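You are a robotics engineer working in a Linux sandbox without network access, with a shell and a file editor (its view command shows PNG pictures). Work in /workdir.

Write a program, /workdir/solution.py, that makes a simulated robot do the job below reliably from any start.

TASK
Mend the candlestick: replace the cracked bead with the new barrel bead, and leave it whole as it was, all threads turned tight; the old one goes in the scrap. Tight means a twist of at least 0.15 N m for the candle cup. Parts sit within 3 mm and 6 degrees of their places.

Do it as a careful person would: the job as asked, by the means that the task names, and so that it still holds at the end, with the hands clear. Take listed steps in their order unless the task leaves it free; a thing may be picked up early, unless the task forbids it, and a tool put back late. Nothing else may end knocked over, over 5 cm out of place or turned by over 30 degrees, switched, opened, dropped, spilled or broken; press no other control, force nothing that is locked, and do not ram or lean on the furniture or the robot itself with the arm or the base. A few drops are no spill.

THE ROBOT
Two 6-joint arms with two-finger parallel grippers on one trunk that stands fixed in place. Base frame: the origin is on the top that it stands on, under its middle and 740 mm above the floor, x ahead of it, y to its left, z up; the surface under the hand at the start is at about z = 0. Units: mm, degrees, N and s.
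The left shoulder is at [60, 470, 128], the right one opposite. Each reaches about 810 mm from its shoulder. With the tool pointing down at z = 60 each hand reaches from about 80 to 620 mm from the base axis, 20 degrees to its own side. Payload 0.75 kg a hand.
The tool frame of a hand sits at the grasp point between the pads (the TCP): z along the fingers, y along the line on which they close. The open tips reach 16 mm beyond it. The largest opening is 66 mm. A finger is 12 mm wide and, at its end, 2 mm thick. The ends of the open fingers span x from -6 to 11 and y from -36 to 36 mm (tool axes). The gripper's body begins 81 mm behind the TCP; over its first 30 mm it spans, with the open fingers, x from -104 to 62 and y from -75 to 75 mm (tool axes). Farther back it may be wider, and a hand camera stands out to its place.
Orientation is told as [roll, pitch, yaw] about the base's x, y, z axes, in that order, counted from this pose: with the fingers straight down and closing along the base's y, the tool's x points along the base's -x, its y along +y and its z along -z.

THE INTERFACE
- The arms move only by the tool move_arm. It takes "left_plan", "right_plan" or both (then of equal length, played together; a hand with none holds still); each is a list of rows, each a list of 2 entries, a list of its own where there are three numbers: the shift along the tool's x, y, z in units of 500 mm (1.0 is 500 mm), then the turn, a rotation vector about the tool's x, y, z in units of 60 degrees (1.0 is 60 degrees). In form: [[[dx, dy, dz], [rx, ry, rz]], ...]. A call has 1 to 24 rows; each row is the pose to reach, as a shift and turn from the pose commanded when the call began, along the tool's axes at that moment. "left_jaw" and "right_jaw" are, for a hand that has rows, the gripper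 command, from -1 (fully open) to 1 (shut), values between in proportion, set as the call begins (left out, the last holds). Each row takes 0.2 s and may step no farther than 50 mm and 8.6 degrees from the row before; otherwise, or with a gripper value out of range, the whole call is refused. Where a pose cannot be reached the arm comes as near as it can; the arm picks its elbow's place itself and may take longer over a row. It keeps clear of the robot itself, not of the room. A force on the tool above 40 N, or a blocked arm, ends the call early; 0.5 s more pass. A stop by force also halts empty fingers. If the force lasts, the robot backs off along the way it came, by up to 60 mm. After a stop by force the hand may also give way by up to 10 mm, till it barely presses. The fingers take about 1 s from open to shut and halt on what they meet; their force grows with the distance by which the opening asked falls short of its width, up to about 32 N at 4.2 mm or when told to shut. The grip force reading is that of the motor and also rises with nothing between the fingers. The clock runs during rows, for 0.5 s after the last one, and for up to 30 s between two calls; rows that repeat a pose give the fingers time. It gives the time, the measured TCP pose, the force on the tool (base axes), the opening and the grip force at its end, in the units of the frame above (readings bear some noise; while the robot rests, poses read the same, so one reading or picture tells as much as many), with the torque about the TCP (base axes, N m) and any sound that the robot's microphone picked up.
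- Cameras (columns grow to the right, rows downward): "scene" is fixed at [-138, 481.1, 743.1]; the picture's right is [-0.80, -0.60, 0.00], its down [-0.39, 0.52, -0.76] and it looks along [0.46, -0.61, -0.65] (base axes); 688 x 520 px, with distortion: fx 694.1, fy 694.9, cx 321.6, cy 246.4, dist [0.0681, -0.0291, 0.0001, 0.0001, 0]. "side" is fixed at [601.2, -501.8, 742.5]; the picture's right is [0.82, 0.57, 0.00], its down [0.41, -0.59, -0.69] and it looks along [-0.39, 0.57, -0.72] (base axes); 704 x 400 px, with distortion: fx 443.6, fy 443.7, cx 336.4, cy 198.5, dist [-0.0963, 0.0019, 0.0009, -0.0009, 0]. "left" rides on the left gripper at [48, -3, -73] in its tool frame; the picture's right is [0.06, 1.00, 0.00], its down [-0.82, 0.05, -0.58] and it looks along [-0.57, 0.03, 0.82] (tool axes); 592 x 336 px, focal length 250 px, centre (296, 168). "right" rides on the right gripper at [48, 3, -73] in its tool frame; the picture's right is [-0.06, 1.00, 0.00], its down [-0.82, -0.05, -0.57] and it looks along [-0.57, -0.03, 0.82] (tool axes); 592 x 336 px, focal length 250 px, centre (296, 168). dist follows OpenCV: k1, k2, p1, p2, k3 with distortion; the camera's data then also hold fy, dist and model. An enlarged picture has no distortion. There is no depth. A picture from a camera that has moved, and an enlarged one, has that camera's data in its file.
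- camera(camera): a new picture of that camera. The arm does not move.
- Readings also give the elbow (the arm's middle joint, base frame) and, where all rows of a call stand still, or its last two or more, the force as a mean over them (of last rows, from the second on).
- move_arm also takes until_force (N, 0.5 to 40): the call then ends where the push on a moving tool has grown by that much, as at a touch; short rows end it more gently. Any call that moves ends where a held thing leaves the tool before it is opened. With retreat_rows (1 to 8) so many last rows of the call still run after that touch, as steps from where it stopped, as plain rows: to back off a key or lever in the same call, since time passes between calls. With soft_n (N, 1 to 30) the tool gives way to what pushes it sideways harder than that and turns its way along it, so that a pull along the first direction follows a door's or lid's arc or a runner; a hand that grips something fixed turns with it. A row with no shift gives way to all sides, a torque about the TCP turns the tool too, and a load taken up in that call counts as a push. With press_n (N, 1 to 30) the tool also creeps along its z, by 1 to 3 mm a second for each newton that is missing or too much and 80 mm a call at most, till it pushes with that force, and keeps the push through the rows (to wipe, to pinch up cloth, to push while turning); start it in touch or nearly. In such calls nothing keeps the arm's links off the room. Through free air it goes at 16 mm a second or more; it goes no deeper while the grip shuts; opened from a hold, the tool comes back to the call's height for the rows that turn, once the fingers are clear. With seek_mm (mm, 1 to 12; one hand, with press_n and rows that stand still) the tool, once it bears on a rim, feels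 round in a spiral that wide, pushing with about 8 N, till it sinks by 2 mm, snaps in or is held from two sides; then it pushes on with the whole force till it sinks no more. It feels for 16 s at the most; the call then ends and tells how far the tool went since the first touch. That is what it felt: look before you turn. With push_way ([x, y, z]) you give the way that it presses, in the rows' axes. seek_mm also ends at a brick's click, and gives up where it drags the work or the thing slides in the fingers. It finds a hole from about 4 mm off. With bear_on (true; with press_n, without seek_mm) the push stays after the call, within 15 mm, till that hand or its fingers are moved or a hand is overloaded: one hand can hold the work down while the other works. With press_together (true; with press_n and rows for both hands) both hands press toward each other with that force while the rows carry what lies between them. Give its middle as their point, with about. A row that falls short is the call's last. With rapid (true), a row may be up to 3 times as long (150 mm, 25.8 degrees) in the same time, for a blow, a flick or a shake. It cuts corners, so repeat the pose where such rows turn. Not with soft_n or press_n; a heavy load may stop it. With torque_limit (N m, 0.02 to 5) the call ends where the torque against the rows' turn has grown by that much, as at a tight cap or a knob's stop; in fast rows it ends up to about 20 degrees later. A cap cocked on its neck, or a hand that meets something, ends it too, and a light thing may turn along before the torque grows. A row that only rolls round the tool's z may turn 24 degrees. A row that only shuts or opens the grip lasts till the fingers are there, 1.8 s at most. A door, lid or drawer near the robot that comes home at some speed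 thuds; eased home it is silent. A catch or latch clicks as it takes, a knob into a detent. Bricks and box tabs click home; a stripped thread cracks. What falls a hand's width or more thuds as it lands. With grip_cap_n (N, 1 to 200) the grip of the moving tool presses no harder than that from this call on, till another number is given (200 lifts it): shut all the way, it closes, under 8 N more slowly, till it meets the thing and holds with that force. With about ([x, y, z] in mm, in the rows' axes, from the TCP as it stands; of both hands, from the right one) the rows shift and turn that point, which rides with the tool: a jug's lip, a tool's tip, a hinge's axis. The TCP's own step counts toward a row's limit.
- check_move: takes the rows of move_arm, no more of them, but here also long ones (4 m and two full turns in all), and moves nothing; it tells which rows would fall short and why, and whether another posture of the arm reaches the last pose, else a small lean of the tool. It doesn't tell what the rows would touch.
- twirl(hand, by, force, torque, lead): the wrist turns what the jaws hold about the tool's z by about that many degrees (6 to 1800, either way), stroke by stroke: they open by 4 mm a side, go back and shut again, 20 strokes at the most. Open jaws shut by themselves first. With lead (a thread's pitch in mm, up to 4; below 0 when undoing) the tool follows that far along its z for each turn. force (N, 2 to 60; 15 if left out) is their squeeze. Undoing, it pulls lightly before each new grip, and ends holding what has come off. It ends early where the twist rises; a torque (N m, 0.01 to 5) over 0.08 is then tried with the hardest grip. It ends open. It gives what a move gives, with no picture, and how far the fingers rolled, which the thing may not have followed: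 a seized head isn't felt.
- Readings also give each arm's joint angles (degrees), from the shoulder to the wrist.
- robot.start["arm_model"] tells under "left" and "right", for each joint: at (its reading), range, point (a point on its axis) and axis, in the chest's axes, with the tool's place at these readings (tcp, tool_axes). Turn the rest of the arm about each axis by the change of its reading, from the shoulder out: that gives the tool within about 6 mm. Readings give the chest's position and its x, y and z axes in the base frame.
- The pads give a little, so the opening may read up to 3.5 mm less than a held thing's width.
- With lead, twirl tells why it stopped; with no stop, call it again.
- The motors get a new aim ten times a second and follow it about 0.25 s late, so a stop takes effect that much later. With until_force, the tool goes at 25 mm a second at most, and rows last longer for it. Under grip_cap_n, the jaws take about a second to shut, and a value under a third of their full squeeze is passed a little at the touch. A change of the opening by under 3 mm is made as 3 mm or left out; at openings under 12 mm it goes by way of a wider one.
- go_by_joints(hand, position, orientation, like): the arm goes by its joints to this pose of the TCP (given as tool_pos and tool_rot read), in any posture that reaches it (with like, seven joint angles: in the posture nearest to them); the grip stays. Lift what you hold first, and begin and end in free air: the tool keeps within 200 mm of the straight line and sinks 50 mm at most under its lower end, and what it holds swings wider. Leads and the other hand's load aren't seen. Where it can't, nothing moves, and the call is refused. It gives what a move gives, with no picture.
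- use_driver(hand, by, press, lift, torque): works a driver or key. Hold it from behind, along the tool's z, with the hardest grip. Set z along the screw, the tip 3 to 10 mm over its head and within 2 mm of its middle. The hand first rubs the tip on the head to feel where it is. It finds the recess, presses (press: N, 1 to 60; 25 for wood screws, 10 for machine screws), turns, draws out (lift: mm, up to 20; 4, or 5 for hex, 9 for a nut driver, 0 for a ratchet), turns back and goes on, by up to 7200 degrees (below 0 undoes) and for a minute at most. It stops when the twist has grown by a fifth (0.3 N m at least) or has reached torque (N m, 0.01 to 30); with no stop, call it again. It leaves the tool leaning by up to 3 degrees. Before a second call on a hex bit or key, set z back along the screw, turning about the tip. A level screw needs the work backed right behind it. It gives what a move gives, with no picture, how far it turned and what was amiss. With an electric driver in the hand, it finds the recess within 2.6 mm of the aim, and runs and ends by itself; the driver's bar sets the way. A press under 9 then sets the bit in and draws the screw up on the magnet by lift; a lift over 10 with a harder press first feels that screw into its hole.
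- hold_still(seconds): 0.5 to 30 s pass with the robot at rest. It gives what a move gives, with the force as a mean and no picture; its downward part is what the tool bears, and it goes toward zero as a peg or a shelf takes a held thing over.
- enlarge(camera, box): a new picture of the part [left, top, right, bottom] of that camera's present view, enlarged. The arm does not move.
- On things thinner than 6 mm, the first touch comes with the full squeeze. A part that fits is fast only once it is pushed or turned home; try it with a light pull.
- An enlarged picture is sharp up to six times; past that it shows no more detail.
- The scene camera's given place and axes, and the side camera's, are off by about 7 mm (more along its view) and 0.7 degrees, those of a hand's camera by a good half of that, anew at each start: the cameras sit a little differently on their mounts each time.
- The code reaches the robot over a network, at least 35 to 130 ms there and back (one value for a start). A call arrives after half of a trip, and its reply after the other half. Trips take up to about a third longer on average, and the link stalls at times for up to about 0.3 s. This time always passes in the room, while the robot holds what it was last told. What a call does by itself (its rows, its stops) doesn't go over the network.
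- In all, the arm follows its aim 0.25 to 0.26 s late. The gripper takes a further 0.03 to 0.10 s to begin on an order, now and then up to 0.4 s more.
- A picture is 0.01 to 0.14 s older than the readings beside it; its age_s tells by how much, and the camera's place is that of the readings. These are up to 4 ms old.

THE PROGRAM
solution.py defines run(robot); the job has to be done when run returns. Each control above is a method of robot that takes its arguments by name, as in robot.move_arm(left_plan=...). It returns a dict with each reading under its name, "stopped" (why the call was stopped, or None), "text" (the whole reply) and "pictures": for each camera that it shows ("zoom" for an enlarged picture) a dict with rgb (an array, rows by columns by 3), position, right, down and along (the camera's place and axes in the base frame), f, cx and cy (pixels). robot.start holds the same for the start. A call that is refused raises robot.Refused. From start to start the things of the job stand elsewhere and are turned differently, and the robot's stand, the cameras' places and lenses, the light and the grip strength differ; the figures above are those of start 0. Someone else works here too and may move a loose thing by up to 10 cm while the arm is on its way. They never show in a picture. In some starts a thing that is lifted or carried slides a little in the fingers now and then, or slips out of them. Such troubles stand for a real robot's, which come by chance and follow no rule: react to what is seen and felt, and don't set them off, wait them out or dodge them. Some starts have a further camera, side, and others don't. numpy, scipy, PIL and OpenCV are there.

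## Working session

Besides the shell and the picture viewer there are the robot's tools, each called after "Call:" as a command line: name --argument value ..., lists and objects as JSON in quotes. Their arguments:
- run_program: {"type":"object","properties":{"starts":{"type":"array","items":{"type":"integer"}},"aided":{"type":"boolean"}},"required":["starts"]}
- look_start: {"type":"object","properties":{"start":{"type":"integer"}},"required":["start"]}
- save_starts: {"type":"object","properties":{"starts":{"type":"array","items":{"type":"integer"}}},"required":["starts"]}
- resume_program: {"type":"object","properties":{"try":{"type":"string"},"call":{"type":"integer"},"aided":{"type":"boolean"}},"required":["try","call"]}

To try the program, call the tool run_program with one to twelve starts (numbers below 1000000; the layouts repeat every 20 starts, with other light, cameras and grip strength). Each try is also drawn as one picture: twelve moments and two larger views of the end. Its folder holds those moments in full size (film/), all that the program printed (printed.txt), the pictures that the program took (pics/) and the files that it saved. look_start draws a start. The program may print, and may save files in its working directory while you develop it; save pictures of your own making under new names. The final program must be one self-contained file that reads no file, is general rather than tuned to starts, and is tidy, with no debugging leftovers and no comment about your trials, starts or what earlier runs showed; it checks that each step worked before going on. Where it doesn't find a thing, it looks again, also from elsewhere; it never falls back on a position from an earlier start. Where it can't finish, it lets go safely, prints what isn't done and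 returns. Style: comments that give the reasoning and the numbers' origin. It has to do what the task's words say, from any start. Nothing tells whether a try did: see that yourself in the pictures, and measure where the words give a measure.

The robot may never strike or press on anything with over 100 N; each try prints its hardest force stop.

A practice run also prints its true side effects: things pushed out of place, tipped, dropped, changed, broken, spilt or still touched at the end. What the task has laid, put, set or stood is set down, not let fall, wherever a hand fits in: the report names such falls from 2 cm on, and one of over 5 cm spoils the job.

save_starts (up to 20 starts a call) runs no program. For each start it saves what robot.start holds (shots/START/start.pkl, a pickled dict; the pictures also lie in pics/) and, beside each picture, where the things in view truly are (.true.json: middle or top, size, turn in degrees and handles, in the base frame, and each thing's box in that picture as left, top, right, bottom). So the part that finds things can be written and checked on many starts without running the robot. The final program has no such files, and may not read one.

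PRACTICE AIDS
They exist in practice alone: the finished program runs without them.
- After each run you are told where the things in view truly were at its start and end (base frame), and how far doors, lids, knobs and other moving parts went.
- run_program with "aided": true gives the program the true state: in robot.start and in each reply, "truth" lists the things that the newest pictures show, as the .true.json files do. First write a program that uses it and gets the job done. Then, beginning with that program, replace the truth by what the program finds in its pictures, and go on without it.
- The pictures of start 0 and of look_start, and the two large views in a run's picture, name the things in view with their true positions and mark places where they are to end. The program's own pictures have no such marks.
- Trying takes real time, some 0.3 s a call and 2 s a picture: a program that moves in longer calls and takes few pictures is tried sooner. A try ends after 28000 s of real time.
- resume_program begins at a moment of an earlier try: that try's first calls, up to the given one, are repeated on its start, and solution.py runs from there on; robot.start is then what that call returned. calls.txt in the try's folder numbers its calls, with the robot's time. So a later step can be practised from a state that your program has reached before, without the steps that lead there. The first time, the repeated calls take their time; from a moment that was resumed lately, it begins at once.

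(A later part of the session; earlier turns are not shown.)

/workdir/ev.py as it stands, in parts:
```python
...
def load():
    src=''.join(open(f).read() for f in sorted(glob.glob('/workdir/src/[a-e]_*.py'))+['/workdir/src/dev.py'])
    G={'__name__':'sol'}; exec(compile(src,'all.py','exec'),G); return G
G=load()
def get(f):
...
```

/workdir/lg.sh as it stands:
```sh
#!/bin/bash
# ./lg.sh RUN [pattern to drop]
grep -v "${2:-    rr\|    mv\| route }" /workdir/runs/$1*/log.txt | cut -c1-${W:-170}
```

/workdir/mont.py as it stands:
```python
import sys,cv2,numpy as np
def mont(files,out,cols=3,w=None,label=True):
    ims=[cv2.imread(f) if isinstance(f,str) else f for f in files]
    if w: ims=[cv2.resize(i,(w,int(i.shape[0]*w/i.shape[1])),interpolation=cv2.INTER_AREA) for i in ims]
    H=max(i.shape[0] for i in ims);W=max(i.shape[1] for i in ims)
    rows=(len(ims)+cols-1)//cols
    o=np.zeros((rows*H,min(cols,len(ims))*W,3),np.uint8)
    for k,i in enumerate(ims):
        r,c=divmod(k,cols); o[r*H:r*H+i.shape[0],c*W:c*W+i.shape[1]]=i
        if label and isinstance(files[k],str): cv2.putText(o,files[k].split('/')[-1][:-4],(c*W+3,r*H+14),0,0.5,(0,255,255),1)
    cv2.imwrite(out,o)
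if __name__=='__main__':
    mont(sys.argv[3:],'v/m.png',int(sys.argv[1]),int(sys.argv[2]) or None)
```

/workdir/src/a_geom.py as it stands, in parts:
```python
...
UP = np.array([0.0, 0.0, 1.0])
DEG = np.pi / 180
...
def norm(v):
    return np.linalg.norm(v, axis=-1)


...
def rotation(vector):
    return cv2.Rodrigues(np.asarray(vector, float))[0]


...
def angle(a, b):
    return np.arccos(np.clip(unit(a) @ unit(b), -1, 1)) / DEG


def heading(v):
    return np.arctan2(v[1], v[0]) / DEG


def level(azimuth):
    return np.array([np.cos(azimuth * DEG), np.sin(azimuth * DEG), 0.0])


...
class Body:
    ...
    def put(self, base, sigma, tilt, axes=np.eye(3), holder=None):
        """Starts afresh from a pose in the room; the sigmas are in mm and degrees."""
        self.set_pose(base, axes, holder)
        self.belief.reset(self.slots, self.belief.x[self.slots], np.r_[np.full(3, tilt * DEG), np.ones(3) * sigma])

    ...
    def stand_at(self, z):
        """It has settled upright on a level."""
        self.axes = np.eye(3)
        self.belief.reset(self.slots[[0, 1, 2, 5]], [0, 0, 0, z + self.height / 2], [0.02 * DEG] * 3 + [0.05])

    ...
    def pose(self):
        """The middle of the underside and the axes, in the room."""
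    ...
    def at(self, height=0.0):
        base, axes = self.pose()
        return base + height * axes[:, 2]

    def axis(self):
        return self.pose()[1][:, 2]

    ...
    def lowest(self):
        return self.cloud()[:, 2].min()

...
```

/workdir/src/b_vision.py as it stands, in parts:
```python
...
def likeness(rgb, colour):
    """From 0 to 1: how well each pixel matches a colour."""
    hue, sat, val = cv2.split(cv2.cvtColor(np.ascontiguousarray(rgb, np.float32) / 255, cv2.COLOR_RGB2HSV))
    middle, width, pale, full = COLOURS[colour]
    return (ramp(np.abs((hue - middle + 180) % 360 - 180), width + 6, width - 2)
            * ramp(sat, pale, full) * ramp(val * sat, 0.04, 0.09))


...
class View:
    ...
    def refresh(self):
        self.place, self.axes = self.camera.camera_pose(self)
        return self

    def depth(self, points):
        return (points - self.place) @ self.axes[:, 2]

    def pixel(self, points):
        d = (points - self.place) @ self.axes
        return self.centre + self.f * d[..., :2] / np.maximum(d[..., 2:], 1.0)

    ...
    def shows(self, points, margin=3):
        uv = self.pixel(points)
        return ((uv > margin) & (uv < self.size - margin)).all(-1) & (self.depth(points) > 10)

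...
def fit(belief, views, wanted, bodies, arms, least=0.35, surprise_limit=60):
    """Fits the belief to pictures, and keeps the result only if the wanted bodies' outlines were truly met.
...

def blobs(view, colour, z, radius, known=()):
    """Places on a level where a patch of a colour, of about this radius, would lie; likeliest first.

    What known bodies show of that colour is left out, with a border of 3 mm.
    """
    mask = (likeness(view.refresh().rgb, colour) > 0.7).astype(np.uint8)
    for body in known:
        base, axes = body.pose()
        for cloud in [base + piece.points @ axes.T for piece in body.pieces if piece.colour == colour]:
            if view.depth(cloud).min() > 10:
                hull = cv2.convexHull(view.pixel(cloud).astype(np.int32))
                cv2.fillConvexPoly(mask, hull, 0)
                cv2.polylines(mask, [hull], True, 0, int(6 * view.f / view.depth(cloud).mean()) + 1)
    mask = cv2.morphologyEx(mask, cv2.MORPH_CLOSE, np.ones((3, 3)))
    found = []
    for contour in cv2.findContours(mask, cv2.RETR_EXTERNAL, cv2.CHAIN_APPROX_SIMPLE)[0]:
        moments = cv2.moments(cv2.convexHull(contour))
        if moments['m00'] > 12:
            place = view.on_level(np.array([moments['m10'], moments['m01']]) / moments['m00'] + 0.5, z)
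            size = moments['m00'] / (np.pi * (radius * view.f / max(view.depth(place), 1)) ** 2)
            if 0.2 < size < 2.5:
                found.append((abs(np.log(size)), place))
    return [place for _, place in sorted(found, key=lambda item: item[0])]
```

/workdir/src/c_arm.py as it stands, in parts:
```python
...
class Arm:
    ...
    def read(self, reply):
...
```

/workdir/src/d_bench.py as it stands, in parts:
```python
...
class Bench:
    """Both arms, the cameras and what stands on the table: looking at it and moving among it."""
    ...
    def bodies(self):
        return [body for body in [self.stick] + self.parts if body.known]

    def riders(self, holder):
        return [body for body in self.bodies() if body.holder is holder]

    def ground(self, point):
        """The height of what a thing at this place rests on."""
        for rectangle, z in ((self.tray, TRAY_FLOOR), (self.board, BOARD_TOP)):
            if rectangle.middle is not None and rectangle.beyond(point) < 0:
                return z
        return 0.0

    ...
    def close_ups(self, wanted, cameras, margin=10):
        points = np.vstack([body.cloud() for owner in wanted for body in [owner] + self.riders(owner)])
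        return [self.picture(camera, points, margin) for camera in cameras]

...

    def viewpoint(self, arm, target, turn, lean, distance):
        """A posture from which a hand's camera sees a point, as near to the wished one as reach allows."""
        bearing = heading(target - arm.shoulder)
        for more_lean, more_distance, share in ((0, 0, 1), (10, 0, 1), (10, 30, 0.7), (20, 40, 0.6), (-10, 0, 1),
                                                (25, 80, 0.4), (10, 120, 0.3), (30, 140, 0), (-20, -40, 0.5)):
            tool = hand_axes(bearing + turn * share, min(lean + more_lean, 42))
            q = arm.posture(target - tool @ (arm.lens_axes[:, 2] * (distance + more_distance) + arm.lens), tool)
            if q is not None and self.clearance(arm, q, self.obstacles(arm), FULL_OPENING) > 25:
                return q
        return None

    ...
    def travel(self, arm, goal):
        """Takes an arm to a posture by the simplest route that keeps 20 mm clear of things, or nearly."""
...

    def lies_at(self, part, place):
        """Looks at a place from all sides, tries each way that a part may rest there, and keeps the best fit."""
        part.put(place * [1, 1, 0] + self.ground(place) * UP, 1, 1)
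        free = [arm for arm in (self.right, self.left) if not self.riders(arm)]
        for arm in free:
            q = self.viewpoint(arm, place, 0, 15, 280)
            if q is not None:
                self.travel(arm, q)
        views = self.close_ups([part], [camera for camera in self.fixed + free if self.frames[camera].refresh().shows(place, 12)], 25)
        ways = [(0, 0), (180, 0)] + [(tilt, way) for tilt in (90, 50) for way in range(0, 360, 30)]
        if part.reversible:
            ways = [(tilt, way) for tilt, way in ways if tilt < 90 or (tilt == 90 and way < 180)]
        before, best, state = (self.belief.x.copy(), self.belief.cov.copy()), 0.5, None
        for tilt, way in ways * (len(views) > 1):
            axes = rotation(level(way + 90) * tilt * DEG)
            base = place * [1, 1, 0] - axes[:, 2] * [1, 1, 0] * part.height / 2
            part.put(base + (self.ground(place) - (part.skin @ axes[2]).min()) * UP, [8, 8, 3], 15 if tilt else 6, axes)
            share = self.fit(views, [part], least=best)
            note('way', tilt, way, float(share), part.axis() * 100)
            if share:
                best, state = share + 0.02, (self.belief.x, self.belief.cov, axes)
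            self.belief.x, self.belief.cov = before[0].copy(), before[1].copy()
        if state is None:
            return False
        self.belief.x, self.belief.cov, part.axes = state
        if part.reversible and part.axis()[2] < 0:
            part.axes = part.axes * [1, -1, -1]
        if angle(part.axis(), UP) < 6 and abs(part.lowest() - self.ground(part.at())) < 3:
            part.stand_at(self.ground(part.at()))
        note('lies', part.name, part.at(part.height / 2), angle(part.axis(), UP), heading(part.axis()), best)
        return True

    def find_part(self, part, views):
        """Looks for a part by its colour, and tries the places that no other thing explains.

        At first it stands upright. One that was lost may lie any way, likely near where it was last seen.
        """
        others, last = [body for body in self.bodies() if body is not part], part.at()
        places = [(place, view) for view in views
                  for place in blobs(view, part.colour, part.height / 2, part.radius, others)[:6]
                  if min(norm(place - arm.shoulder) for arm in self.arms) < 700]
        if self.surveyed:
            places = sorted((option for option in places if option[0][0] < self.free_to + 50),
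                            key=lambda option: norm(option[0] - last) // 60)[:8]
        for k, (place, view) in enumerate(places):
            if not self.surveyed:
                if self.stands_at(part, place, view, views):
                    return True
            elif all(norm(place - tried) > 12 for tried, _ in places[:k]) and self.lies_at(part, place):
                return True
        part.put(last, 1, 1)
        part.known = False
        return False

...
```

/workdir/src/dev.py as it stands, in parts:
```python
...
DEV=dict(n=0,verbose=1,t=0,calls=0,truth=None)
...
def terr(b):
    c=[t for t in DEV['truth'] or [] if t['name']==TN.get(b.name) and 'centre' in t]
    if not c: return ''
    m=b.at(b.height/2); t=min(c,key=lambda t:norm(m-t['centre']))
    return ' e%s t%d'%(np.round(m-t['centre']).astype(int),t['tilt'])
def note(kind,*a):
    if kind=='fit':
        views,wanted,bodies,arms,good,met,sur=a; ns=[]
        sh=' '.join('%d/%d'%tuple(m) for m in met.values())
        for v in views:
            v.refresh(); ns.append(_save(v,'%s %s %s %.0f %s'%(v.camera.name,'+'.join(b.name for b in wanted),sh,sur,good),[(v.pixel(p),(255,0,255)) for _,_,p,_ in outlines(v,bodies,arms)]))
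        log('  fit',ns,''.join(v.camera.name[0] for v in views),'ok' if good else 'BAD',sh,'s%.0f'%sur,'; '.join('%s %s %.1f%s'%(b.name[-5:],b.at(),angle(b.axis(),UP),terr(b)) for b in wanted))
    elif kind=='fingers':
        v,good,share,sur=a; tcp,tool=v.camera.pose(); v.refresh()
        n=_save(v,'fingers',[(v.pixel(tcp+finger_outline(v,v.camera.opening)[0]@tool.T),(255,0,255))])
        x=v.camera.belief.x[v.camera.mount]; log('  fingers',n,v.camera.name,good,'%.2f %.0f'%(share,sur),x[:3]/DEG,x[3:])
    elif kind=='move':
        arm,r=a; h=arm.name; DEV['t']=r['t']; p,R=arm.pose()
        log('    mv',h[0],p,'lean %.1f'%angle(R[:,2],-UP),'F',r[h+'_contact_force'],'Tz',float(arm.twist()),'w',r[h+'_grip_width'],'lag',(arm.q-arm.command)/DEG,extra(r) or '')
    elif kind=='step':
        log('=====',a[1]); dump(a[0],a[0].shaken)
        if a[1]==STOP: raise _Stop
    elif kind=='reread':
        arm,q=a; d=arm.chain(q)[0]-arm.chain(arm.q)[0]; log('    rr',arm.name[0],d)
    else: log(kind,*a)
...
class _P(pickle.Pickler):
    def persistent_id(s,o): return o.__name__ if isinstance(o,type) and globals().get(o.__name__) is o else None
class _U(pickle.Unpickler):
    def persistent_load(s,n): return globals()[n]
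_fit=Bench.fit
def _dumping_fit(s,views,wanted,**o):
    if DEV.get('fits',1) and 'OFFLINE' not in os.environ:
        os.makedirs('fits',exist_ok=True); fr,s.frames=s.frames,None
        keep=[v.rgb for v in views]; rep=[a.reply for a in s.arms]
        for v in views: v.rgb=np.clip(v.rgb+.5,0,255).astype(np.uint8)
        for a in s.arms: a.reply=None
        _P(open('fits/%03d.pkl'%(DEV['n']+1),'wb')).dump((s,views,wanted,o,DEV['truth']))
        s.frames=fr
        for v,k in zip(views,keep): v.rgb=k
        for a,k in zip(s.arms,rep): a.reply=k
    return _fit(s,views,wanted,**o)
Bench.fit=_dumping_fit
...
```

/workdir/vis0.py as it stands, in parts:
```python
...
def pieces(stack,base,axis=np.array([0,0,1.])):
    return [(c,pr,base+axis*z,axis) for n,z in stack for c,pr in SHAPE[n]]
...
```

```bash
cd /workdir; W=190 ./lg.sh 029_start36 "    rr\|    mv\| route \|  fit\| way " | head -60; grep -c . runs/029_start36/log.txt; grep -n " way \|  fit" runs/029_start36/log.txt | sed -n 20,80p | cut -c1-170
```

```text
[195 320] reached candle cup [-0.4 -0.1 -1.2]
[198 323] held candle cup [-6.2  0.0  7.0] 31.97
[201 333] drop candle cup 21.01 85.77
[205 336] truth [('candle cup', [377.0, -290.0, 21.0], 90)]
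[210 349] reached drip pan [0.7 0.1 0.6]
[213 352] held drip pan [-1.4 -0.0  2.5] 31.98
[216 364] drop drip pan 9.14 93.81
[220 367] truth [('drip pan', [423.0, -403.0, 12.0], 16)]
[227 386] reached purple bead [-0.4 -1.1 -0.8]
[230 390] held purple bead [ 0.5  0.1 -0.8] 31.90
[233 400] drop purple bead 10.92 85.82
[237 403] truth [('purple cone bead', [309.0, -317.0, 16.0], 180)]
[243 420] reached orange bead [0.0 0.5 1.4]
[246 424] held orange bead [0.2 0.0 2.7] 31.88
[249 433] drop orange bead 2.72 85.76
[253 437] truth [('orange ball bead', [166.0, -88.0, 17.0], 73)]
[258 448] reached spacer [-0.1 -0.9 -1.0]
[261 452] held spacer [-1.3 -0.0  1.6] 32.13
[264 462] drop spacer 5.79 86.17
[268 465] truth [('brass spacer', [305.0, -140.0, 68.0], 0), ('brass spacer', [169.0, -180.0, 6.0], 180)]
[268 465] skip new bead
[406 824] Traceback (most recent call last):
  File "solution.py", line 2031, in run
    if 'exp' in EXTRA: return globals()[EXTRA['exp']](job)
                              ~~~~~~~~~~~~~~~~~~~~~~~^^^^^
  File "solution.py", line 2058, in tumble
    job.take_stock(); job.shaken=False; dump(job,False)
    ~~~~~~~~~~~~~~^^
  File "solution.py", line 1820, in take_stock
    self.find_lost(part)
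    ~~~~~~~~~~~~~~^^^^^^
  File "solution.py", line 1834, in find_lost
    self.find(part)
    ~~~~~~~~~^^^^^^
  File "solution.py", line 1282, in find
    raise Trouble('the %s was not found' % thing.name)
<run_path>.Trouble: the candle cup was not found

1250
139:[286 482]   fit [31, 32, 33, 34] ssrl BAD 3/281 s13 e cup [ 339.6 -303.5   18.7] 90.5 e[-28   4  -2] t90
140:[286 482] way 90 60 0.00 [50.0 86.6  0.0]
141:[286 482]   fit [35, 36, 37, 38] ssrl BAD 15/277 s22 e cup [ 357.1 -320.5   15.8] 73.5 e[-27 -13   1] t90
142:[286 482] way 90 90 0.00 [  0.0 100.0   0.0]
143:[286 482]   fit [39, 40, 41, 42] ssrl BAD 12/342 s130 e cup [ 395.6 -291.8   15.2] 100.8 e[  3  10 -10] t90
144:[286 482] way 90 120 0.00 [-50.0  86.6  -0.0]
145:[286 482]   fit [43, 44, 45, 46] ssrl BAD 22/350 s34 e cup [ 375.5 -284.7   29.5] 146.4 e[-10  12  -8] t90
146:[286 482] way 90 150 0.00 [-86.6  50.0   0.0]
147:[286 482]   fit [47, 48, 49, 50] ssrl BAD 14/328 s33 e cup [ 372.7 -264.3   21.9] 73.3 e[-23  28   7] t90
148:[286 482] way 90 180 0.00 [-100.0    0.0    0.0]
149:[286 482]   fit [51, 52, 53, 54] ssrl BAD 18/352 s36 e cup [ 379.0 -260.4   21.5] 105.7 e[-17  25  -5] t90
150:[286 482] way 90 210 0.00 [-86.6 -50.0  -0.0]
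151:[286 482]   fit [55, 56, 57, 58] ssrl BAD 5/236 s47 e cup [ 347.9 -239.4    5.9] 58.8 e[-34  34  -5] t90
152:[286 482] way 90 240 0.00 [-50.0 -86.6   0.0]
153:[286 482]   fit [59, 60, 61, 62] ssrl BAD 10/339 s16 e cup [ 387.1 -251.5   17.7] 93.0 e[ 2 20 -4] t90
154:[286 482] way 90 270 0.00 [  -0.0 -100.0    0.0]
155:[286 482]   fit [63, 64, 65, 66] ssrl BAD 10/332 s30 e cup [ 335.1 -276.8   14.7] 82.5 e[-23   9  -4] t90
156:[286 482] way 90 300 0.00 [ 50.0 -86.6  -0.0]
157:[286 482]   fit [67, 68, 69, 70] ssrl BAD 33/348 s99 e cup [ 349.4 -266.2    3.5] 85.1 e[ -9  17 -16] t90
158:[286 482] way 90 330 0.00 [ 86.6 -50.0   0.0]
159:[286 482]   fit [71, 72, 73, 74] ssrl BAD 21/333 s119 e cup [ 368.4 -263.9   -6.5] 45.0 e[ -4  13 -13] t90
160:[286 482] way 50 0 0.00 [76.6 -0.0 64.3]
161:[286 482]   fit [75, 76, 77, 78] ssrl BAD 28/335 s372 e cup [ 366.0 -298.8  -15.7] 63.0 e[  0   5 -28] t90
162:[286 482] way 50 30 0.00 [66.3 38.3 64.3]
163:[286 482]   fit [79, 80, 81, 82] ssrl BAD 20/325 s91 e cup [ 345.1 -279.2   -9.3] 34.8 e[-23  18 -14] t90
164:[286 482] way 50 60 0.00 [38.3 66.3 64.3]
165:[286 482]   fit [83, 84, 85, 86] ssrl BAD 46/289 s46 e cup [ 358.2 -303.3   30.1] 57.5 e[-19   4  20] t90
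166:[286 482] way 50 90 0.00 [ 0.0 76.6 64.3]
167:[286 482]   fit [87, 88, 89, 90] ssrl BAD 23/296 s68 e cup [ 365.0 -272.4   21.7] 61.9 e[-27  27  10] t90
168:[286 482] way 50 120 0.00 [-38.3  66.3  64.3]
169:[286 482]   fit [91, 92, 93, 94] ssrl BAD 54/286 s202 e cup [ 358.5 -306.4   24.3] 67.1 e[-22   2  11] t90
170:[286 482] way 50 150 0.00 [-66.3  38.3  64.3]
171:[286 482]   fit [95, 96, 97, 98] ssrl BAD 21/263 s59 e cup [ 358.8 -266.3   -0.8] 44.1 e[-32  25  -7] t90
172:[286 482] way 50 180 0.00 [-76.6   0.0  64.3]
173:[286 482]   fit [99, 100, 101, 102] ssrl BAD 3/324 s35 e cup [ 371.8 -276.9   21.5] 84.0 e[-22  23   3] t90
174:[286 482] way 50 210 0.00 [-66.3 -38.3  64.3]
175:[286 482]   fit [103, 104, 105, 106] ssrl BAD 17/319 s48 e cup [ 341.3 -271.4   -3.3] 16.0 e[-30  19  -5] t90
176:[286 482] way 50 240 0.00 [-38.3 -66.3  64.3]
177:[286 482]   fit [107, 108, 109, 110] ssrl BAD 37/324 s45 e cup [ 365.0 -262.0   20.3] 76.4 e[-6 10  4] t90
178:[286 482] way 50 270 0.00 [ -0.0 -76.6  64.3]
179:[286 482]   fit [111, 112, 113, 114] ssrl BAD 35/308 s93 e cup [ 363.7 -267.5  -11.1] 32.6 e[ -8  13 -15] t90
180:[286 482] way 50 300 0.00 [ 38.3 -66.3  64.3]
181:[286 482]   fit [115, 116, 117, 118] ssrl BAD 27/302 s265 e cup [ 361.4 -273.9  -14.0] 25.6 e[-10   9 -17] t90
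182:[286 482] way 50 330 0.00 [ 66.3 -38.3  64.3]
189:[292 498]   fit [119, 120, 121, 122] ssrl BAD 28/136 s179 e cup [ 401.1 -381.7   -8.1] 16.3 e[ 28 -88 -10] t90
190:[292 498] way 0 0 0.00 [  0.0   0.0 100.0]
191:[292 498]   fit [123, 124, 125, 126] ssrl BAD 39/124 s363 e cup [ 425.8 -393.5   14.3] 156.4 e[  46 -111  -25] t90
192:[292 498] way 180 0 0.00 [   0.0   -0.0 -100.0]
193:[292 498]   fit [127, 128, 129, 130] ssrl BAD 30/295 s83 e cup [ 357.5 -267.4    1.7] 84.1 e[  0  18 -17] t90
194:[292 498] way 90 0 0.00 [100.0  -0.0   0.0]
195:[292 498]   fit [131, 132, 133, 134] ssrl BAD 61/312 s469 e cup [ 374.2 -286.9   -7.4] 74.3 e[ 15  10 -23] t90
196:[292 498] way 90 30 0.00 [86.6 50.0  0.0]
197:[292 498]   fit [135, 136, 137, 138] ssrl BAD 28/217 s100 e cup [ 377.5 -300.1   18.0] 127.5 e[  6   5 -15] t90
198:[292 498] way 90 60 0.00 [50.0 86.6  0.0]
199:[292 498]   fit [139, 140, 141, 142] ssrl BAD 42/273 s72 e cup [ 388.0 -303.5    8.0] 103.0 e[ 12   6 -17] t90
200:[292 498] way 90 90 0.00 [  0.0 100.0   0.0]
201:[292 498]   fit [143, 144, 145, 146] ssrl BAD 59/262 s280 e cup [ 395.2 -302.7   -1.3] 74.0 e[  5   2 -17] t90
202:[292 498] way 90 120 0.00 [-50.0  86.6  -0.0]
203:[292 498]   fit [147, 148, 149, 150] ssrl BAD 44/291 s103 e cup [ 408.4 -279.9    0.3] 72.1 e[ 13  16 -15] t90
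204:[292 498] way 90 150 0.00 [-86.6  50.0   0.0]
205:[292 498]   fit [151, 152, 153, 154] ssrl BAD 49/251 s124 e cup [ 408.4 -279.9   -7.6] 68.6 e[ 13  13 -21] t90
```

View /workdir/runs/029_start36/film.png

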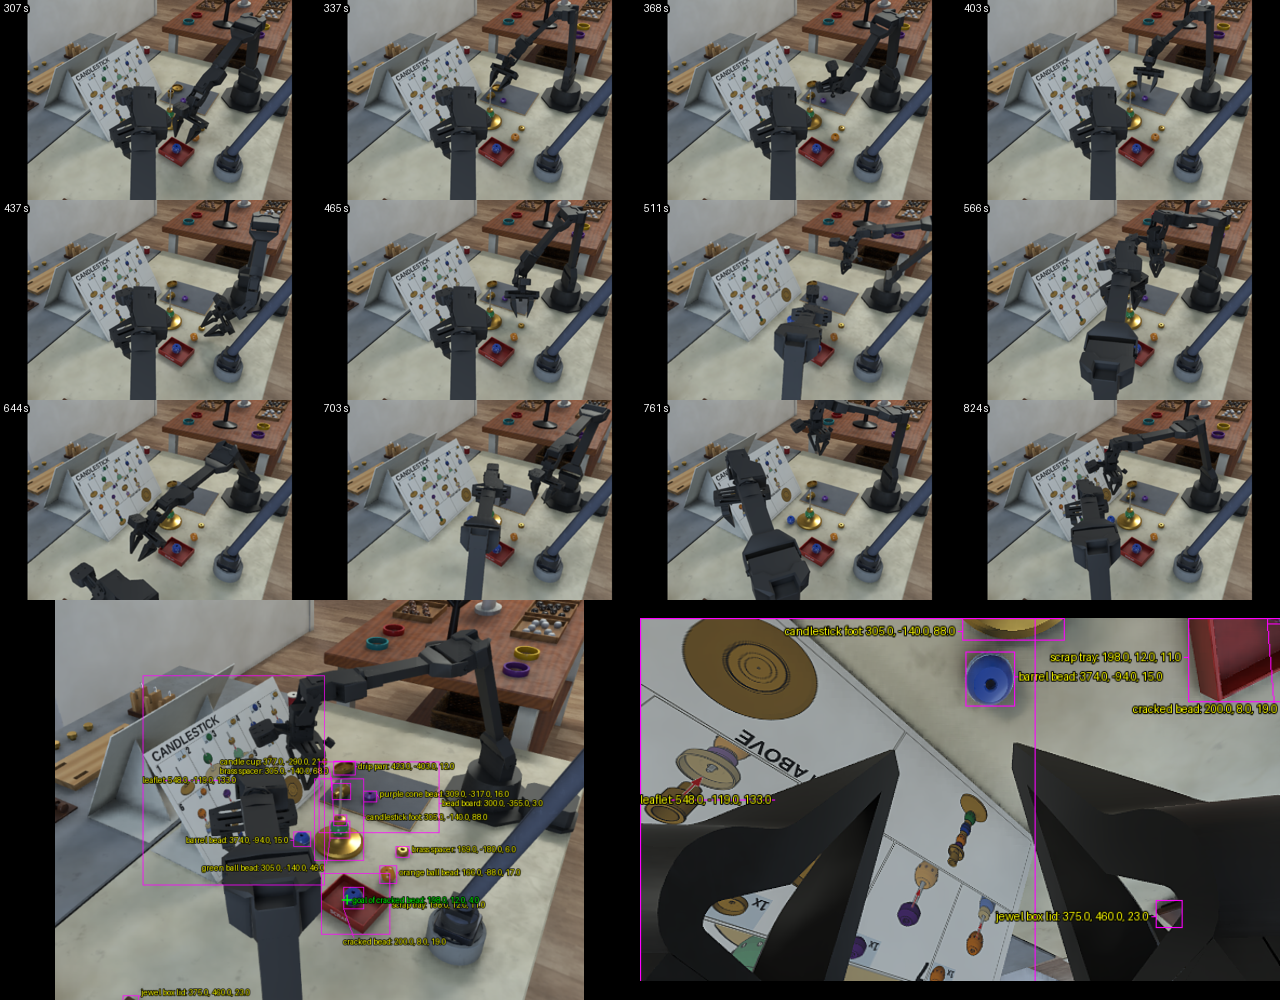

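```bash
cd /workdir && sed -n 112,140p runs/029_start36/log.txt | cut -c1-170; ls runs/029_start36/ck; ls runs/029_start36/fits | wc -l; du -sh runs/029_start36 runs; df -h /workdir | tail -1; python3 mont.py 4 320 runs/029_start36/dbg/0{15,16,17,18,43,44,45,46}.jpg runs/029_start36/dbg/1{19,20,21,22}.jpg
```

```text
[267 465]     rr r [-0.5  0.2 -0.1]
[268 465] truth [('brass spacer', [305.0, -140.0, 68.0], 0), ('brass spacer', [169.0, -180.0, 6.0], 180)]
[268 465] skip new bead
[268 465] route right 0 10.90 [25, 150]
[269 471]     mv r [ 169.6 -264.1  218.5] lean 16.8 F [1.0, -0.5, -2.2] Tz 0.08 w 42.60 lag [-0.3  0.8  1.1  0.2 -0.3 -0.7] 
[270 473]     mv r [ 185.4 -305.4  279.1] lean 2.6 F [1.6, 0.2, -3.1] Tz 0.08 w 42.60 lag [-0.1  0.6  0.9  0.2 -0.2 -0.2] 
[271 474]     mv l [193.9 290.3 284.3] lean 10.9 F [-0.5, -0.1, 0.2] Tz -0.00 w 66.00 lag [ 0.2  0.3  0.2 -0.2  0.4  0.2] 
[272 475]     mv r [ 185.4 -305.3  279.5] lean 2.6 F [1.2, 0.3, -2.3] Tz 0.11 w 42.60 lag [ 0.0  0.6  0.9  0.2 -0.2 -0.1] 
[275 475]     rr l [-0.8 -0.9 -0.0]
[276 475]     rr r [-0.1  0.0 -0.0]
[276 475]   fit [11, 12, 13, 14] sslr ok 375/420 s11 stick [ 300.6 -140.1   -0.0] 0.0 e[-4  0  0] t0
[279 475]     rr l [0.0 0.0 0.0]
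[280 475]     rr r [0.0 0.0 0.1]
[280 475] route right 0 90.30 [147, 110]
[281 478]     mv r [ 240.0 -360.4  143.5] lean 15.5 F [2.2, 3.2, 2.1] Tz -0.09 w 42.60 lag [ 0.6  0.3  0.4 -0.0  0.0  0.7] 
[281 478] route left 0 2.50 [259, 29]
[282 482]     mv l [ 291.2 -114.6  129.2] lean 24.9 F [-4.6, 10.5, -2.3] Tz 0.09 w 66.00 lag [-0.2  0.5  1.0 -0.1  0.6  0.4] 
[285 482]     rr r [-0.5 -0.5  0.1]
[286 482]     rr l [ 1.3  0.4 -0.4]
[286 482]   fit [15, 16, 17, 18] ssrl BAD 40/308 s162 e cup [ 378.6 -273.8  -19.1] 17.1 e[  1  10 -21] t90
[286 482] way 0 0 0.00 [  0.0   0.0 100.0]
[286 482]   fit [19, 20, 21, 22] ssrl BAD 8/299 s34 e cup [ 353.4 -284.9   32.6] 158.0 e[-31   6  -7] t90
[286 482] way 180 0 0.00 [   0.0   -0.0 -100.0]
[286 482]   fit [23, 24, 25, 26] ssrl BAD 11/352 s28 e cup [ 343.5 -272.0    9.9] 84.5 e[-14  23  -9] t90
[286 482] way 90 0 0.00 [100.0  -0.0   0.0]
[286 482]   fit [27, 28, 29, 30] ssrl BAD 18/283 s62 e cup [ 341.1 -267.9    1.2] 26.7 e[-34  31  -2] t90
[286 482] way 90 30 0.00 [86.6 50.0  0.0]
[286 482]   fit [31, 32, 33, 34] ssrl BAD 3/281 s13 e cup [ 339.6 -303.5   18.7] 90.5 e[-28   4  -2] t90
[286 482] way 90 60 0.00 [50.0 86.6  0.0]
270.pkl
505
1.8G	runs/029_start36
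6.9G	runs
/dev/vda        252G   11G   71G  13% /
```

View /workdir/v/m.png

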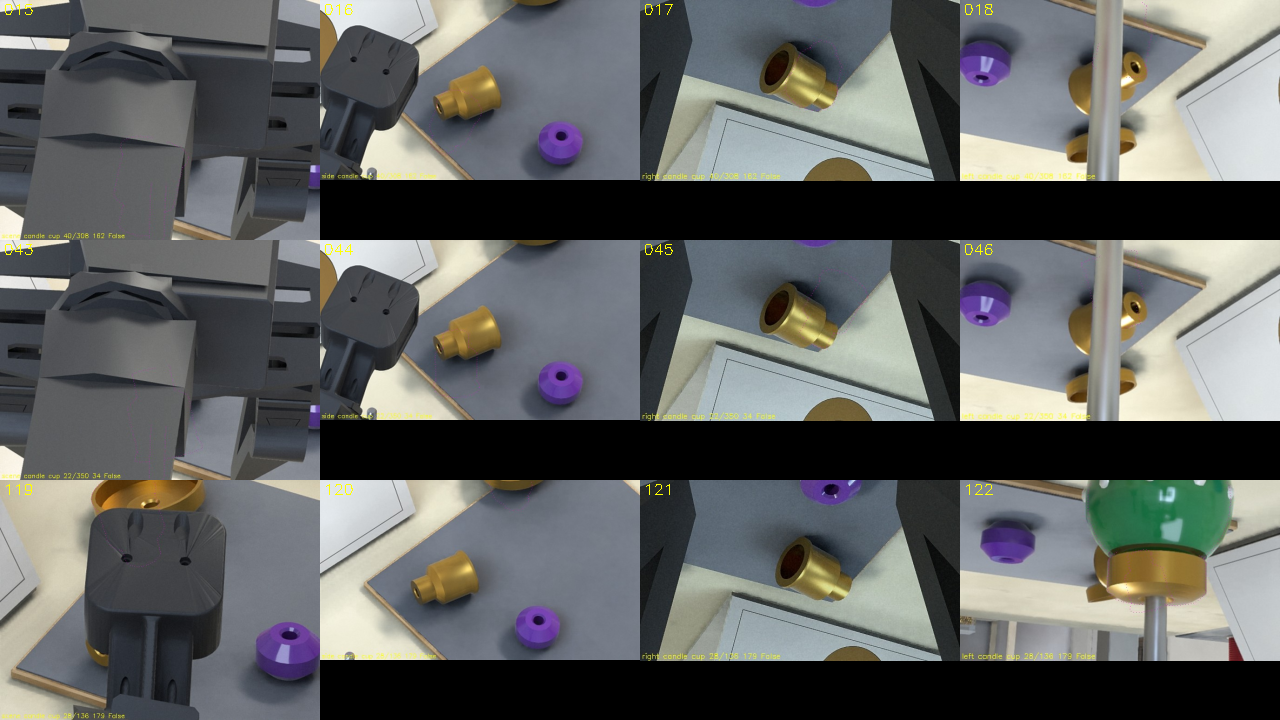

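```bash
cd /workdir && export OMP_NUM_THREADS=1 OPENBLAS_NUM_THREADS=1; python3 - <<'E'
def sub(p,pairs):
    s=open(p).read()
    for a,b in pairs:
        assert s.count(a)==1,(p,a,s.count(a))
        s=s.replace(a,b)
    open(p,'w').write(s)
def cut(p,a,b,new):
    s=open(p).read(); i=s.index(a); j=s.index(b,i); open(p,'w').write(s[:i]+new+s[j:])
cut('src/b_vision.py','def blobs(','    found = []\n    for contour','''def unexplained(view, colour, known):
    """Where a picture has a colour, leaving out what known bodies show of it with a border of 3 mm."""
    mask = (likeness(view.refresh().rgb, colour) > 0.7).astype(np.uint8)
    for body in known:
        base, axes = body.pose()
        for cloud in [base + piece.points @ axes.T for piece in body.pieces if piece.colour == colour]:
            if view.depth(cloud).min() > 10:
                hull = cv2.convexHull(view.pixel(cloud).astype(np.int32))
                cv2.fillConvexPoly(mask, hull, 0)
                cv2.polylines(mask, [hull], True, 0, int(6 * view.f / view.depth(cloud).mean()) + 1)
    return cv2.morphologyEx(mask, cv2.MORPH_CLOSE, np.ones((3, 3)))


def in_sight(view, body, known):
    """Whether half or more of a body's colour is seen within 20 mm of where it is expected."""
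    middle = body.at(body.height / 2)
    px = view.refresh().f / max(view.depth(middle), 30)
    rows, columns = np.nonzero(unexplained(view, body.pieces[0].colour, known))
    near = norm(np.c_[columns, rows] - view.pixel(middle)) < (body.radius + 20) * px
    return near.sum() > 0.5 * cv2.contourArea(cv2.convexHull(view.pixel(body.cloud()).astype(np.float32)))


def blobs(view, colour, z, radius, known=()):
    """Places on a level where a patch of a colour, of about this radius, would lie; likeliest first."""
    mask = unexplained(view, colour, known)
''')
cut('src/d_bench.py','    def lies_at(self','    def find_part(self','''    def lies_at(self, part, place):
        """Looks at a place from above and from the room, and tries whether a lost part lies there."""
        others = [body for body in self.bodies() if body is not part]
        part.put(place * [1, 1, 0] + self.ground(place) * UP, 1, 1)
        hands = [arm for arm in (self.right, self.left) if not self.riders(arm)]
        for arm in hands:
            q = self.viewpoint(arm, place, 0, 0, 330, 60)
            if q is not None:
                self.travel(arm, q)
        cameras = [camera for camera in self.fixed + hands if self.frames[camera].refresh().shows(place, 12)]
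        views = [view for view in self.close_ups([part], cameras, 25) if in_sight(view, part, others)]
        return len(views) > 1 and self.fit_any_way(part, place, views)

    def fit_any_way(self, part, place, views):
        """Tries each way that a part may rest at a place, upright first, and keeps the one that fits best."""
        ways = [(0, 0), (180, 0)] + [(tilt, way) for tilt in (90, 50) for way in range(0, 360, 30)]
        if part.reversible:
            ways = [(tilt, way) for tilt, way in ways if tilt < 90 or (tilt == 90 and way < 180)]
        before, best, state = (self.belief.x.copy(), self.belief.cov.copy()), 0.5, None
        for tilt, way in ways:
            axes = rotation(level(way + 90) * tilt * DEG)
            base = (place - axes[:, 2] * part.height / 2) * [1, 1, 0]
            part.put(base + (self.ground(place) - (part.skin @ axes[2]).min()) * UP, [8, 8, 3], 15, axes)
            share = self.fit(views, [part], least=best)
            if share:
                best, state = share + 0.02, (self.belief.x, self.belief.cov, axes)
            self.belief.x, self.belief.cov = before[0].copy(), before[1].copy()
        if state is None:
            return False
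        self.belief.x, self.belief.cov, part.axes = state
        if part.reversible and part.axis()[2] < 0:
            part.axes = part.axes * [1, -1, -1]
        if angle(part.axis(), UP) < 6 and abs(part.lowest() - self.ground(part.at())) < 3:
            part.stand_at(self.ground(part.at()))
        note('lies', part.name, part.at(part.height / 2), angle(part.axis(), UP), heading(part.axis()), best)
        return True

''')
sub('src/d_bench.py',[("def viewpoint(self, arm, target, turn, lean, distance):","def viewpoint(self, arm, target, turn, lean, distance, gap=25):"),("FULL_OPENING) > 25:","FULL_OPENING) > gap:")])
sub('src/dev.py',[("if DEV.get('fits',1) and","if DEV.get('fits',1) and DEV.get('lastviews') is not views and"),("        os.makedirs('fits',exist_ok=True);","        DEV['lastviews']=None; os.makedirs('fits',exist_ok=True);"),
("    return _fit(s,views,wanted,**o)","    DEV['again']=_LAST[0] is views; _LAST[0]=views\n    return _fit(s,views,wanted,**o)"),
("DEV.get('lastviews') is not views","_LAST[0] is not views"),("DEV['lastviews']=None; ",""),("_fit=Bench.fit\n","_fit=Bench.fit; _LAST=[None]\n"),
("        for v in views:\n            v.refresh(); ns","        for v in views*(good or not DEV.get('again')):\n            v.refresh(); ns")])
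E
cat > t6.py <<'E'
from ev import *
import time
globals().update({k:v for k,v in G.items() if k!='__name__'})
def note(kind,*a):
    if kind=='fit':
        b=a[1][0]; m=a[5][b]
        if m[0]/max(m[1],20)>.4: print('   ',a[4],m,'s%.0f'%a[6],b.at(b.height/2),'%.0f %.0f'%(angle(b.axis(),UP),heading(b.axis())),terr(b))
    else: print(kind,*a)
G['note']=note
for spec in sys.argv[1:]:
    f,_,name=spec.partition(':')
    s,views,wanted,o=get(f); part=wanted[0]; place=part.at(part.height/2)
    if name: part.known=False; part=[p for p in s.parts if name in p.name][0]; part.put(place*[1,1,0]+s.ground(place)*UP,1,1)
    others=[b for b in s.bodies() if b is not part]
    ok=[in_sight(v,part,others) for v in views]; print(f,part.name,place,[v.camera.name for v in views],ok); t=time.time()
    print(s.fit_any_way(part,place,[v for v,k in zip(views,ok) if k]),time.time()-t)
E
grep "way 0 0" -B1 runs/029_start36/log.txt | grep fit | cut -c1-150; python3 t6.py runs/029_start36/fits/015.pkl runs/029_start36/fits/119.pkl
```

```text
[286 482]   fit [15, 16, 17, 18] ssrl BAD 40/308 s162 e cup [ 378.6 -273.8  -19.1] 17.1 e[  1  10 -21] t90
[292 498]   fit [119, 120, 121, 122] ssrl BAD 28/136 s179 e cup [ 401.1 -381.7   -8.1] 16.3 e[ 28 -88 -10] t90
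[297 511]   fit [223, 224, 225, 226] ssrl BAD 90/299 s208 e cup [ 424.5 -416.9  -16.8] 11.7 e[  46 -123  -18] t90
[303 530]   fit [327, 328, 329, 330] ssrl BAD 109/352 s62 e cup [ 171.3 -183.7   -3.3] 26.8 e[-211  114   -6] t90
[309 549]   fit [431, 432, 433, 434] ssrl BAD 125/321 s131 e cup [ 168.4 -101.6   -6.7] 30.7 e[-215  197  -10] t90
[321 574]   fit [535, 536, 537, 538] ssrl BAD 27/330 s133 e cup [ 346.1 -268.5   -0.5] 11.5 e[-27  21  -2] t90
[327 590]   fit [639, 640, 641, 642] ssrl BAD 121/306 s171 e cup [ 164.8 -100.8   -7.4] 32.5 e[-218  198  -12] t90
[333 613]   fit [743, 744, 745, 746] ssrl BAD 54/278 s225 e cup [ 291.1 -852.0   -3.6] 19.5 e[ -81 -567   -6] t90
[336 624]   fit [847, 848] sl BAD 62/115 s172 e cup [411.8 405.3 -25.6] 8.5 e[ 32 695 -27] t90
[342 644]   fit [899, 900, 901] srl BAD 81/207 s22 e cup [364.9 408.5   5.5] 9.7 e[-15 699   4] t90
[354 671]   fit [977, 978, 979, 980] ssrl BAD 29/334 s124 e cup [ 342.4 -268.2   -1.7] 12.9 e[-30  21  -3] t90
[359 687]   fit [1081, 1082, 1083, 1084] ssrl BAD 50/345 s146 e cup [ 407.7 -400.0   -0.2] 14.2 e[  26 -111   -2] t90
[365 707]   fit [1185, 1186, 1187, 1188] ssrl BAD 100/297 s58 e cup [ 162.3 -101.3   -7.2] 32.3 e[-216  199  -11] t90
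[371 722]   fit [1289, 1290, 1291, 1292] ssrl BAD 106/361 s45 e cup [ 170.4 -182.8   -3.7] 29.4 e[-213  114   -7] t90
[377 742]   fit [1393, 1394, 1395, 1396] ssrl BAD 71/295 s126 e cup [ 298.1 -845.2   -1.3] 14.9 e[ -78 -550   -3] t90
[389 769]   fit [1497, 1498, 1499, 1500] ssrl BAD 34/296 s182 e cup [ 356.7 -272.6   -9.2] 13.9 e[-17  14 -11] t90
[394 784]   fit [1601, 1602, 1603, 1604] ssrl BAD 56/324 s48 e cup [ 416.7 -392.3    0.9] 14.5 e[ 37 -98  -1] t90
[400 801]   fit [1705, 1706, 1707, 1708] ssrl BAD 136/303 s77 e cup [163.7 -95.9  -9.3] 20.5 e[-215  201  -12] t90
[406 824]   fit [1809, 1810, 1811, 1812] ssrl BAD 40/376 s191 e cup [464.3 -13.8  26.4] 19.6 e[ 89 270  24] t90
runs/029_start36/fits/015.pkl candle cup [ 372.2 -292.3   26.0] ['scene', 'side', 'right', 'left'] [np.False_, np.True_, np.True_, np.True_]
    False [ 91.0 215.0] s66 [ 367.6 -295.8   16.4] 38 -152  e[-9 -6 -5] t90
    False [111.0 244.0] s30 [ 377.0 -295.5   18.6] 78 57  e[ 0 -6 -2] t90
    False [ 99.0 233.0] s44 [ 377.2 -295.0   19.7] 103 91  e[ 0 -5 -1] t90
    False [ 99.0 231.0] s42 [ 377.8 -295.1   19.5] 101 90  e[ 1 -5 -2] t90
    True [218.0 245.0] s28 [ 373.7 -291.2   21.2] 90 -107  e[-3 -1  0] t90
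    True [222.0 239.0] s17 [ 373.7 -291.1   21.1] 89 -106  e[-3 -1  0] t90
    False [219.0 237.0] s19 [ 373.5 -290.9   21.2] 90 -106  e[-3 -1  0] t90
    False [103.0 212.0] s29 [ 378.2 -293.0   20.2] 123 -47  e[ 1 -3 -1] t90
    False [103.0 201.0] s76 [ 379.5 -295.3   21.4] 136 -43  e[ 2 -5  0] t90
    False [108.0 214.0] s14 [ 373.6 -291.7   21.0] 49 -175  e[-3 -2  0] t90
    False [102.0 213.0] s22 [ 374.2 -290.0   23.0] 39 -149  e[-3  0  2] t90
    False [220.0 242.0] s27 [ 373.7 -291.1   21.3] 89 -105  e[-3 -1  0] t90
    False [149.0 234.0] s22 [ 375.1 -290.2   24.5] 68 -118  e[-2  0  3] t90
lies candle cup [ 373.7 -291.1   21.1] 89.21914523524063 -106.14335787945107 0.9488702928870293
True 5.858247756958008
runs/029_start36/fits/119.pkl candle cup [ 364.0 -305.6   26.0] ['scene', 'side', 'right', 'left'] [np.False_, np.True_, np.True_, np.False_]
    False [ 67.0 156.0] s33 [ 370.3 -297.6   13.5] 27 -177  e[-7 -8 -8] t90
    False [ 73.0 169.0] s15 [ 375.0 -295.6   17.3] 74 60  e[-2 -6 -4] t90
    False [ 73.0 172.0] s10 [ 375.2 -295.3   18.2] 102 92  e[-2 -5 -3] t90
    True [117.0 164.0] s14 [ 372.6 -292.7   20.2] 63 -121  e[-4 -3 -1] t90
    True [160.0 170.0] s7 [ 370.2 -291.9   21.0] 89 -106  e[-7 -2  0] t90
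    False [161.0 170.0] s8 [ 370.2 -291.8   21.0] 90 -106  e[-7 -2  0] t90
    False [ 87.0 161.0] s19 [ 373.7 -293.2   20.8] 127 -55  e[-3 -3  0] t90
    False [ 67.0 157.0] s10 [ 372.8 -298.1   23.0] 38 112  e[-4 -8  2] t90
    False [ 71.0 154.0] s15 [ 371.5 -290.3   22.7] 38 -150  e[-6  0  2] t90
    False [ 75.0 154.0] s14 [ 372.5 -290.2   22.4] 39 -148  e[-4  0  1] t90
    False [122.0 177.0] s20 [ 370.8 -291.9   20.8] 87 -103  e[-6 -2  0] t90
    False [105.0 170.0] s10 [ 370.9 -289.3   25.9] 63 -121  e[-6  1  5] t90
lies candle cup [ 370.2 -291.9   21.0] 89.10981755387012 -105.64593262721911 0.9611764705882353
True 4.2608373165130615
```

```bash
cd /workdir && export OMP_NUM_THREADS=1 OPENBLAS_NUM_THREADS=1; F=runs/029_start36/fits; python3 t6.py $F/223.pkl:pan $F/1081.pkl:pan $F/1601.pkl:pan $F/327.pkl:spacer $F/431.pkl:orange $F/639.pkl:orange $F/1705.pkl:orange | grep -v "^    False"; echo NEG; python3 t6.py $F/223.pkl $F/327.pkl $F/431.pkl $F/015.pkl:spacer $F/431.pkl:spacer $F/899.pkl:spacer $F/899.pkl:pan| grep -v "^    False"
```

```text
runs/029_start36/fits/223.pkl drip pan [ 412.6 -393.8   26.0] ['scene', 'side', 'right', 'left'] [np.True_, np.True_, np.True_, np.False_]
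    True [274.0 276.0] s8 [ 416.9 -403.6   11.6] 15 2  e[-6 -1  0] t16
lies drip pan [ 416.9 -403.6   11.6] 15.481050752080952 1.5487161197562922 1.0127536231884058
True 3.8410401344299316
runs/029_start36/fits/1081.pkl drip pan [ 414.5 -399.3   26.0] ['scene', 'side', 'right', 'left'] [np.False_, np.True_, np.True_, np.True_]
    True [242.0 274.0] s19 [ 417.9 -404.9   12.3] 16 -0  e[-5 -2  0] t16
lies drip pan [ 417.9 -404.9   12.3] 15.722115835841507 -0.11251008334878877 0.9032116788321168
True 3.4198718070983887
runs/029_start36/fits/1601.pkl drip pan [ 426.2 -389.2   20.0] ['scene', 'side', 'right', 'left'] [np.False_, np.True_, np.True_, np.True_]
    True [245.0 279.0] s25 [ 419.3 -403.8   11.8] 16 0  e[-4 -1  0] t16
lies drip pan [ 419.3 -403.8   11.8] 15.571665194701781 0.4774248405290676 0.8981362007168459
True 3.555121898651123
runs/029_start36/fits/327.pkl spacer [ 163.3 -186.0   20.0] ['scene', 'side', 'right', 'left'] [np.True_, np.True_, np.True_, np.True_]
    True [213.0 235.0] s13 [ 167.7 -179.0    6.1] 1 91  e[-1  1  0] t180
lies spacer [ 167.7 -179.0    6.0] 0.00011459665254114654 0.0 0.9263829787234042
True 4.289673566818237
runs/029_start36/fits/431.pkl orange bead [160.4 -90.9  20.0] ['scene', 'side', 'right', 'left'] [np.True_, np.True_, np.True_, np.True_]
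    True [224.0 300.0] s23 [166.0 -86.6  16.9] 5 143  e[0 1 0] t73
    True [247.0 283.0] s31 [165.4 -87.0  17.2] 110 33  e[-1  1  0] t73
    True [254.0 281.0] s26 [165.5 -87.0  17.2] 109 33  e[0 1 0] t73
lies orange bead [165.5 -87.0  17.2] 70.56482984894937 -146.53942815861595 0.923914590747331
True 4.637822866439819
runs/029_start36/fits/639.pkl orange bead [160.4 -88.7  20.0] ['scene', 'side', 'right', 'left'] [np.True_, np.True_, np.True_, np.True_]
    True [216.0 289.0] s26 [166.7 -86.4  17.0] 6 102  e[1 2 0] t73
    True [248.0 264.0] s34 [166.1 -86.9  17.3] 106 36  e[0 1 0] t73
lies orange bead [166.1 -86.9  17.3] 73.60277203596472 -144.33376949038876 0.9593939393939395
True 4.576221704483032
runs/029_start36/fits/1705.pkl orange bead [162.7 -90.4  20.0] ['scene', 'side', 'right', 'left'] [np.True_, np.True_, np.True_, np.True_]
    True [232.0 296.0] s25 [166.1 -87.0  17.4] 8 -35  e[0 1 0] t73
    True [264.0 289.0] s30 [165.8 -86.8  17.5] 111 34  e[0 1 1] t73
lies orange bead [165.8 -86.8  17.5] 69.31397697677487 -146.04111691112652 0.9334948096885813
True 4.6822168827056885
NEG
runs/029_start36/fits/223.pkl candle cup [ 412.6 -393.8   26.0] ['scene', 'side', 'right', 'left'] [np.True_, np.True_, np.True_, np.False_]
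False 6.980776071548462
runs/029_start36/fits/327.pkl candle cup [ 163.3 -186.0   20.0] ['scene', 'side', 'right', 'left'] [np.False_, np.True_, np.False_, np.False_]
False 3.134958505630493
runs/029_start36/fits/431.pkl candle cup [160.4 -90.9  20.0] ['scene', 'side', 'right', 'left'] [np.False_, np.True_, np.True_, np.True_]
    True [118.0 231.0] s33 [166.3 -91.8   9.9] 38 124  e[-211  198  -11] t90
lies candle cup [166.3 -91.8   9.9] 38.37945805875148 124.44658673352683 0.5308225108225109
True 8.762201070785522
runs/029_start36/fits/015.pkl spacer [ 372.2 -292.3   26.0] ['scene', 'side', 'right', 'left'] [np.False_, np.True_, np.True_, np.True_]
    True [ 72.0 142.0] s55 [ 365.7 -296.3   30.0] 47 144  e[  61 -156  -38] t0
lies spacer [ 365.7 -296.3   30.0] 46.57224791904515 143.65970223786417 0.5270422535211268
True 2.152188539505005
runs/029_start36/fits/431.pkl spacer [160.4 -90.9  20.0] ['scene', 'side', 'right', 'left'] [np.True_, np.True_, np.True_, np.True_]
    True [115.0 225.0] s17 [157.8 -91.4  17.7] 107 35  e[-11  89  12] t180
lies spacer [157.8 -91.4  17.7] 73.14061470408973 -144.69463810329447 0.5311111111111111
True 3.7423150539398193
runs/029_start36/fits/899.pkl spacer [372.1 406.4  20.0] ['side', 'right', 'left'] [np.True_, np.True_, np.True_]
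    True [ 85.0 128.0] s44 [386.2 404.3  18.2] 8 171  e[ 81 544 -50] t0
lies spacer [386.2 404.3  18.2] 8.00735746736264 171.1962694792311 0.6840625
True 1.9841907024383545
runs/029_start36/fits/899.pkl drip pan [372.1 406.4  20.0] ['side', 'right', 'left'] [np.False_, np.True_, np.True_]
False 2.3586795330047607
```

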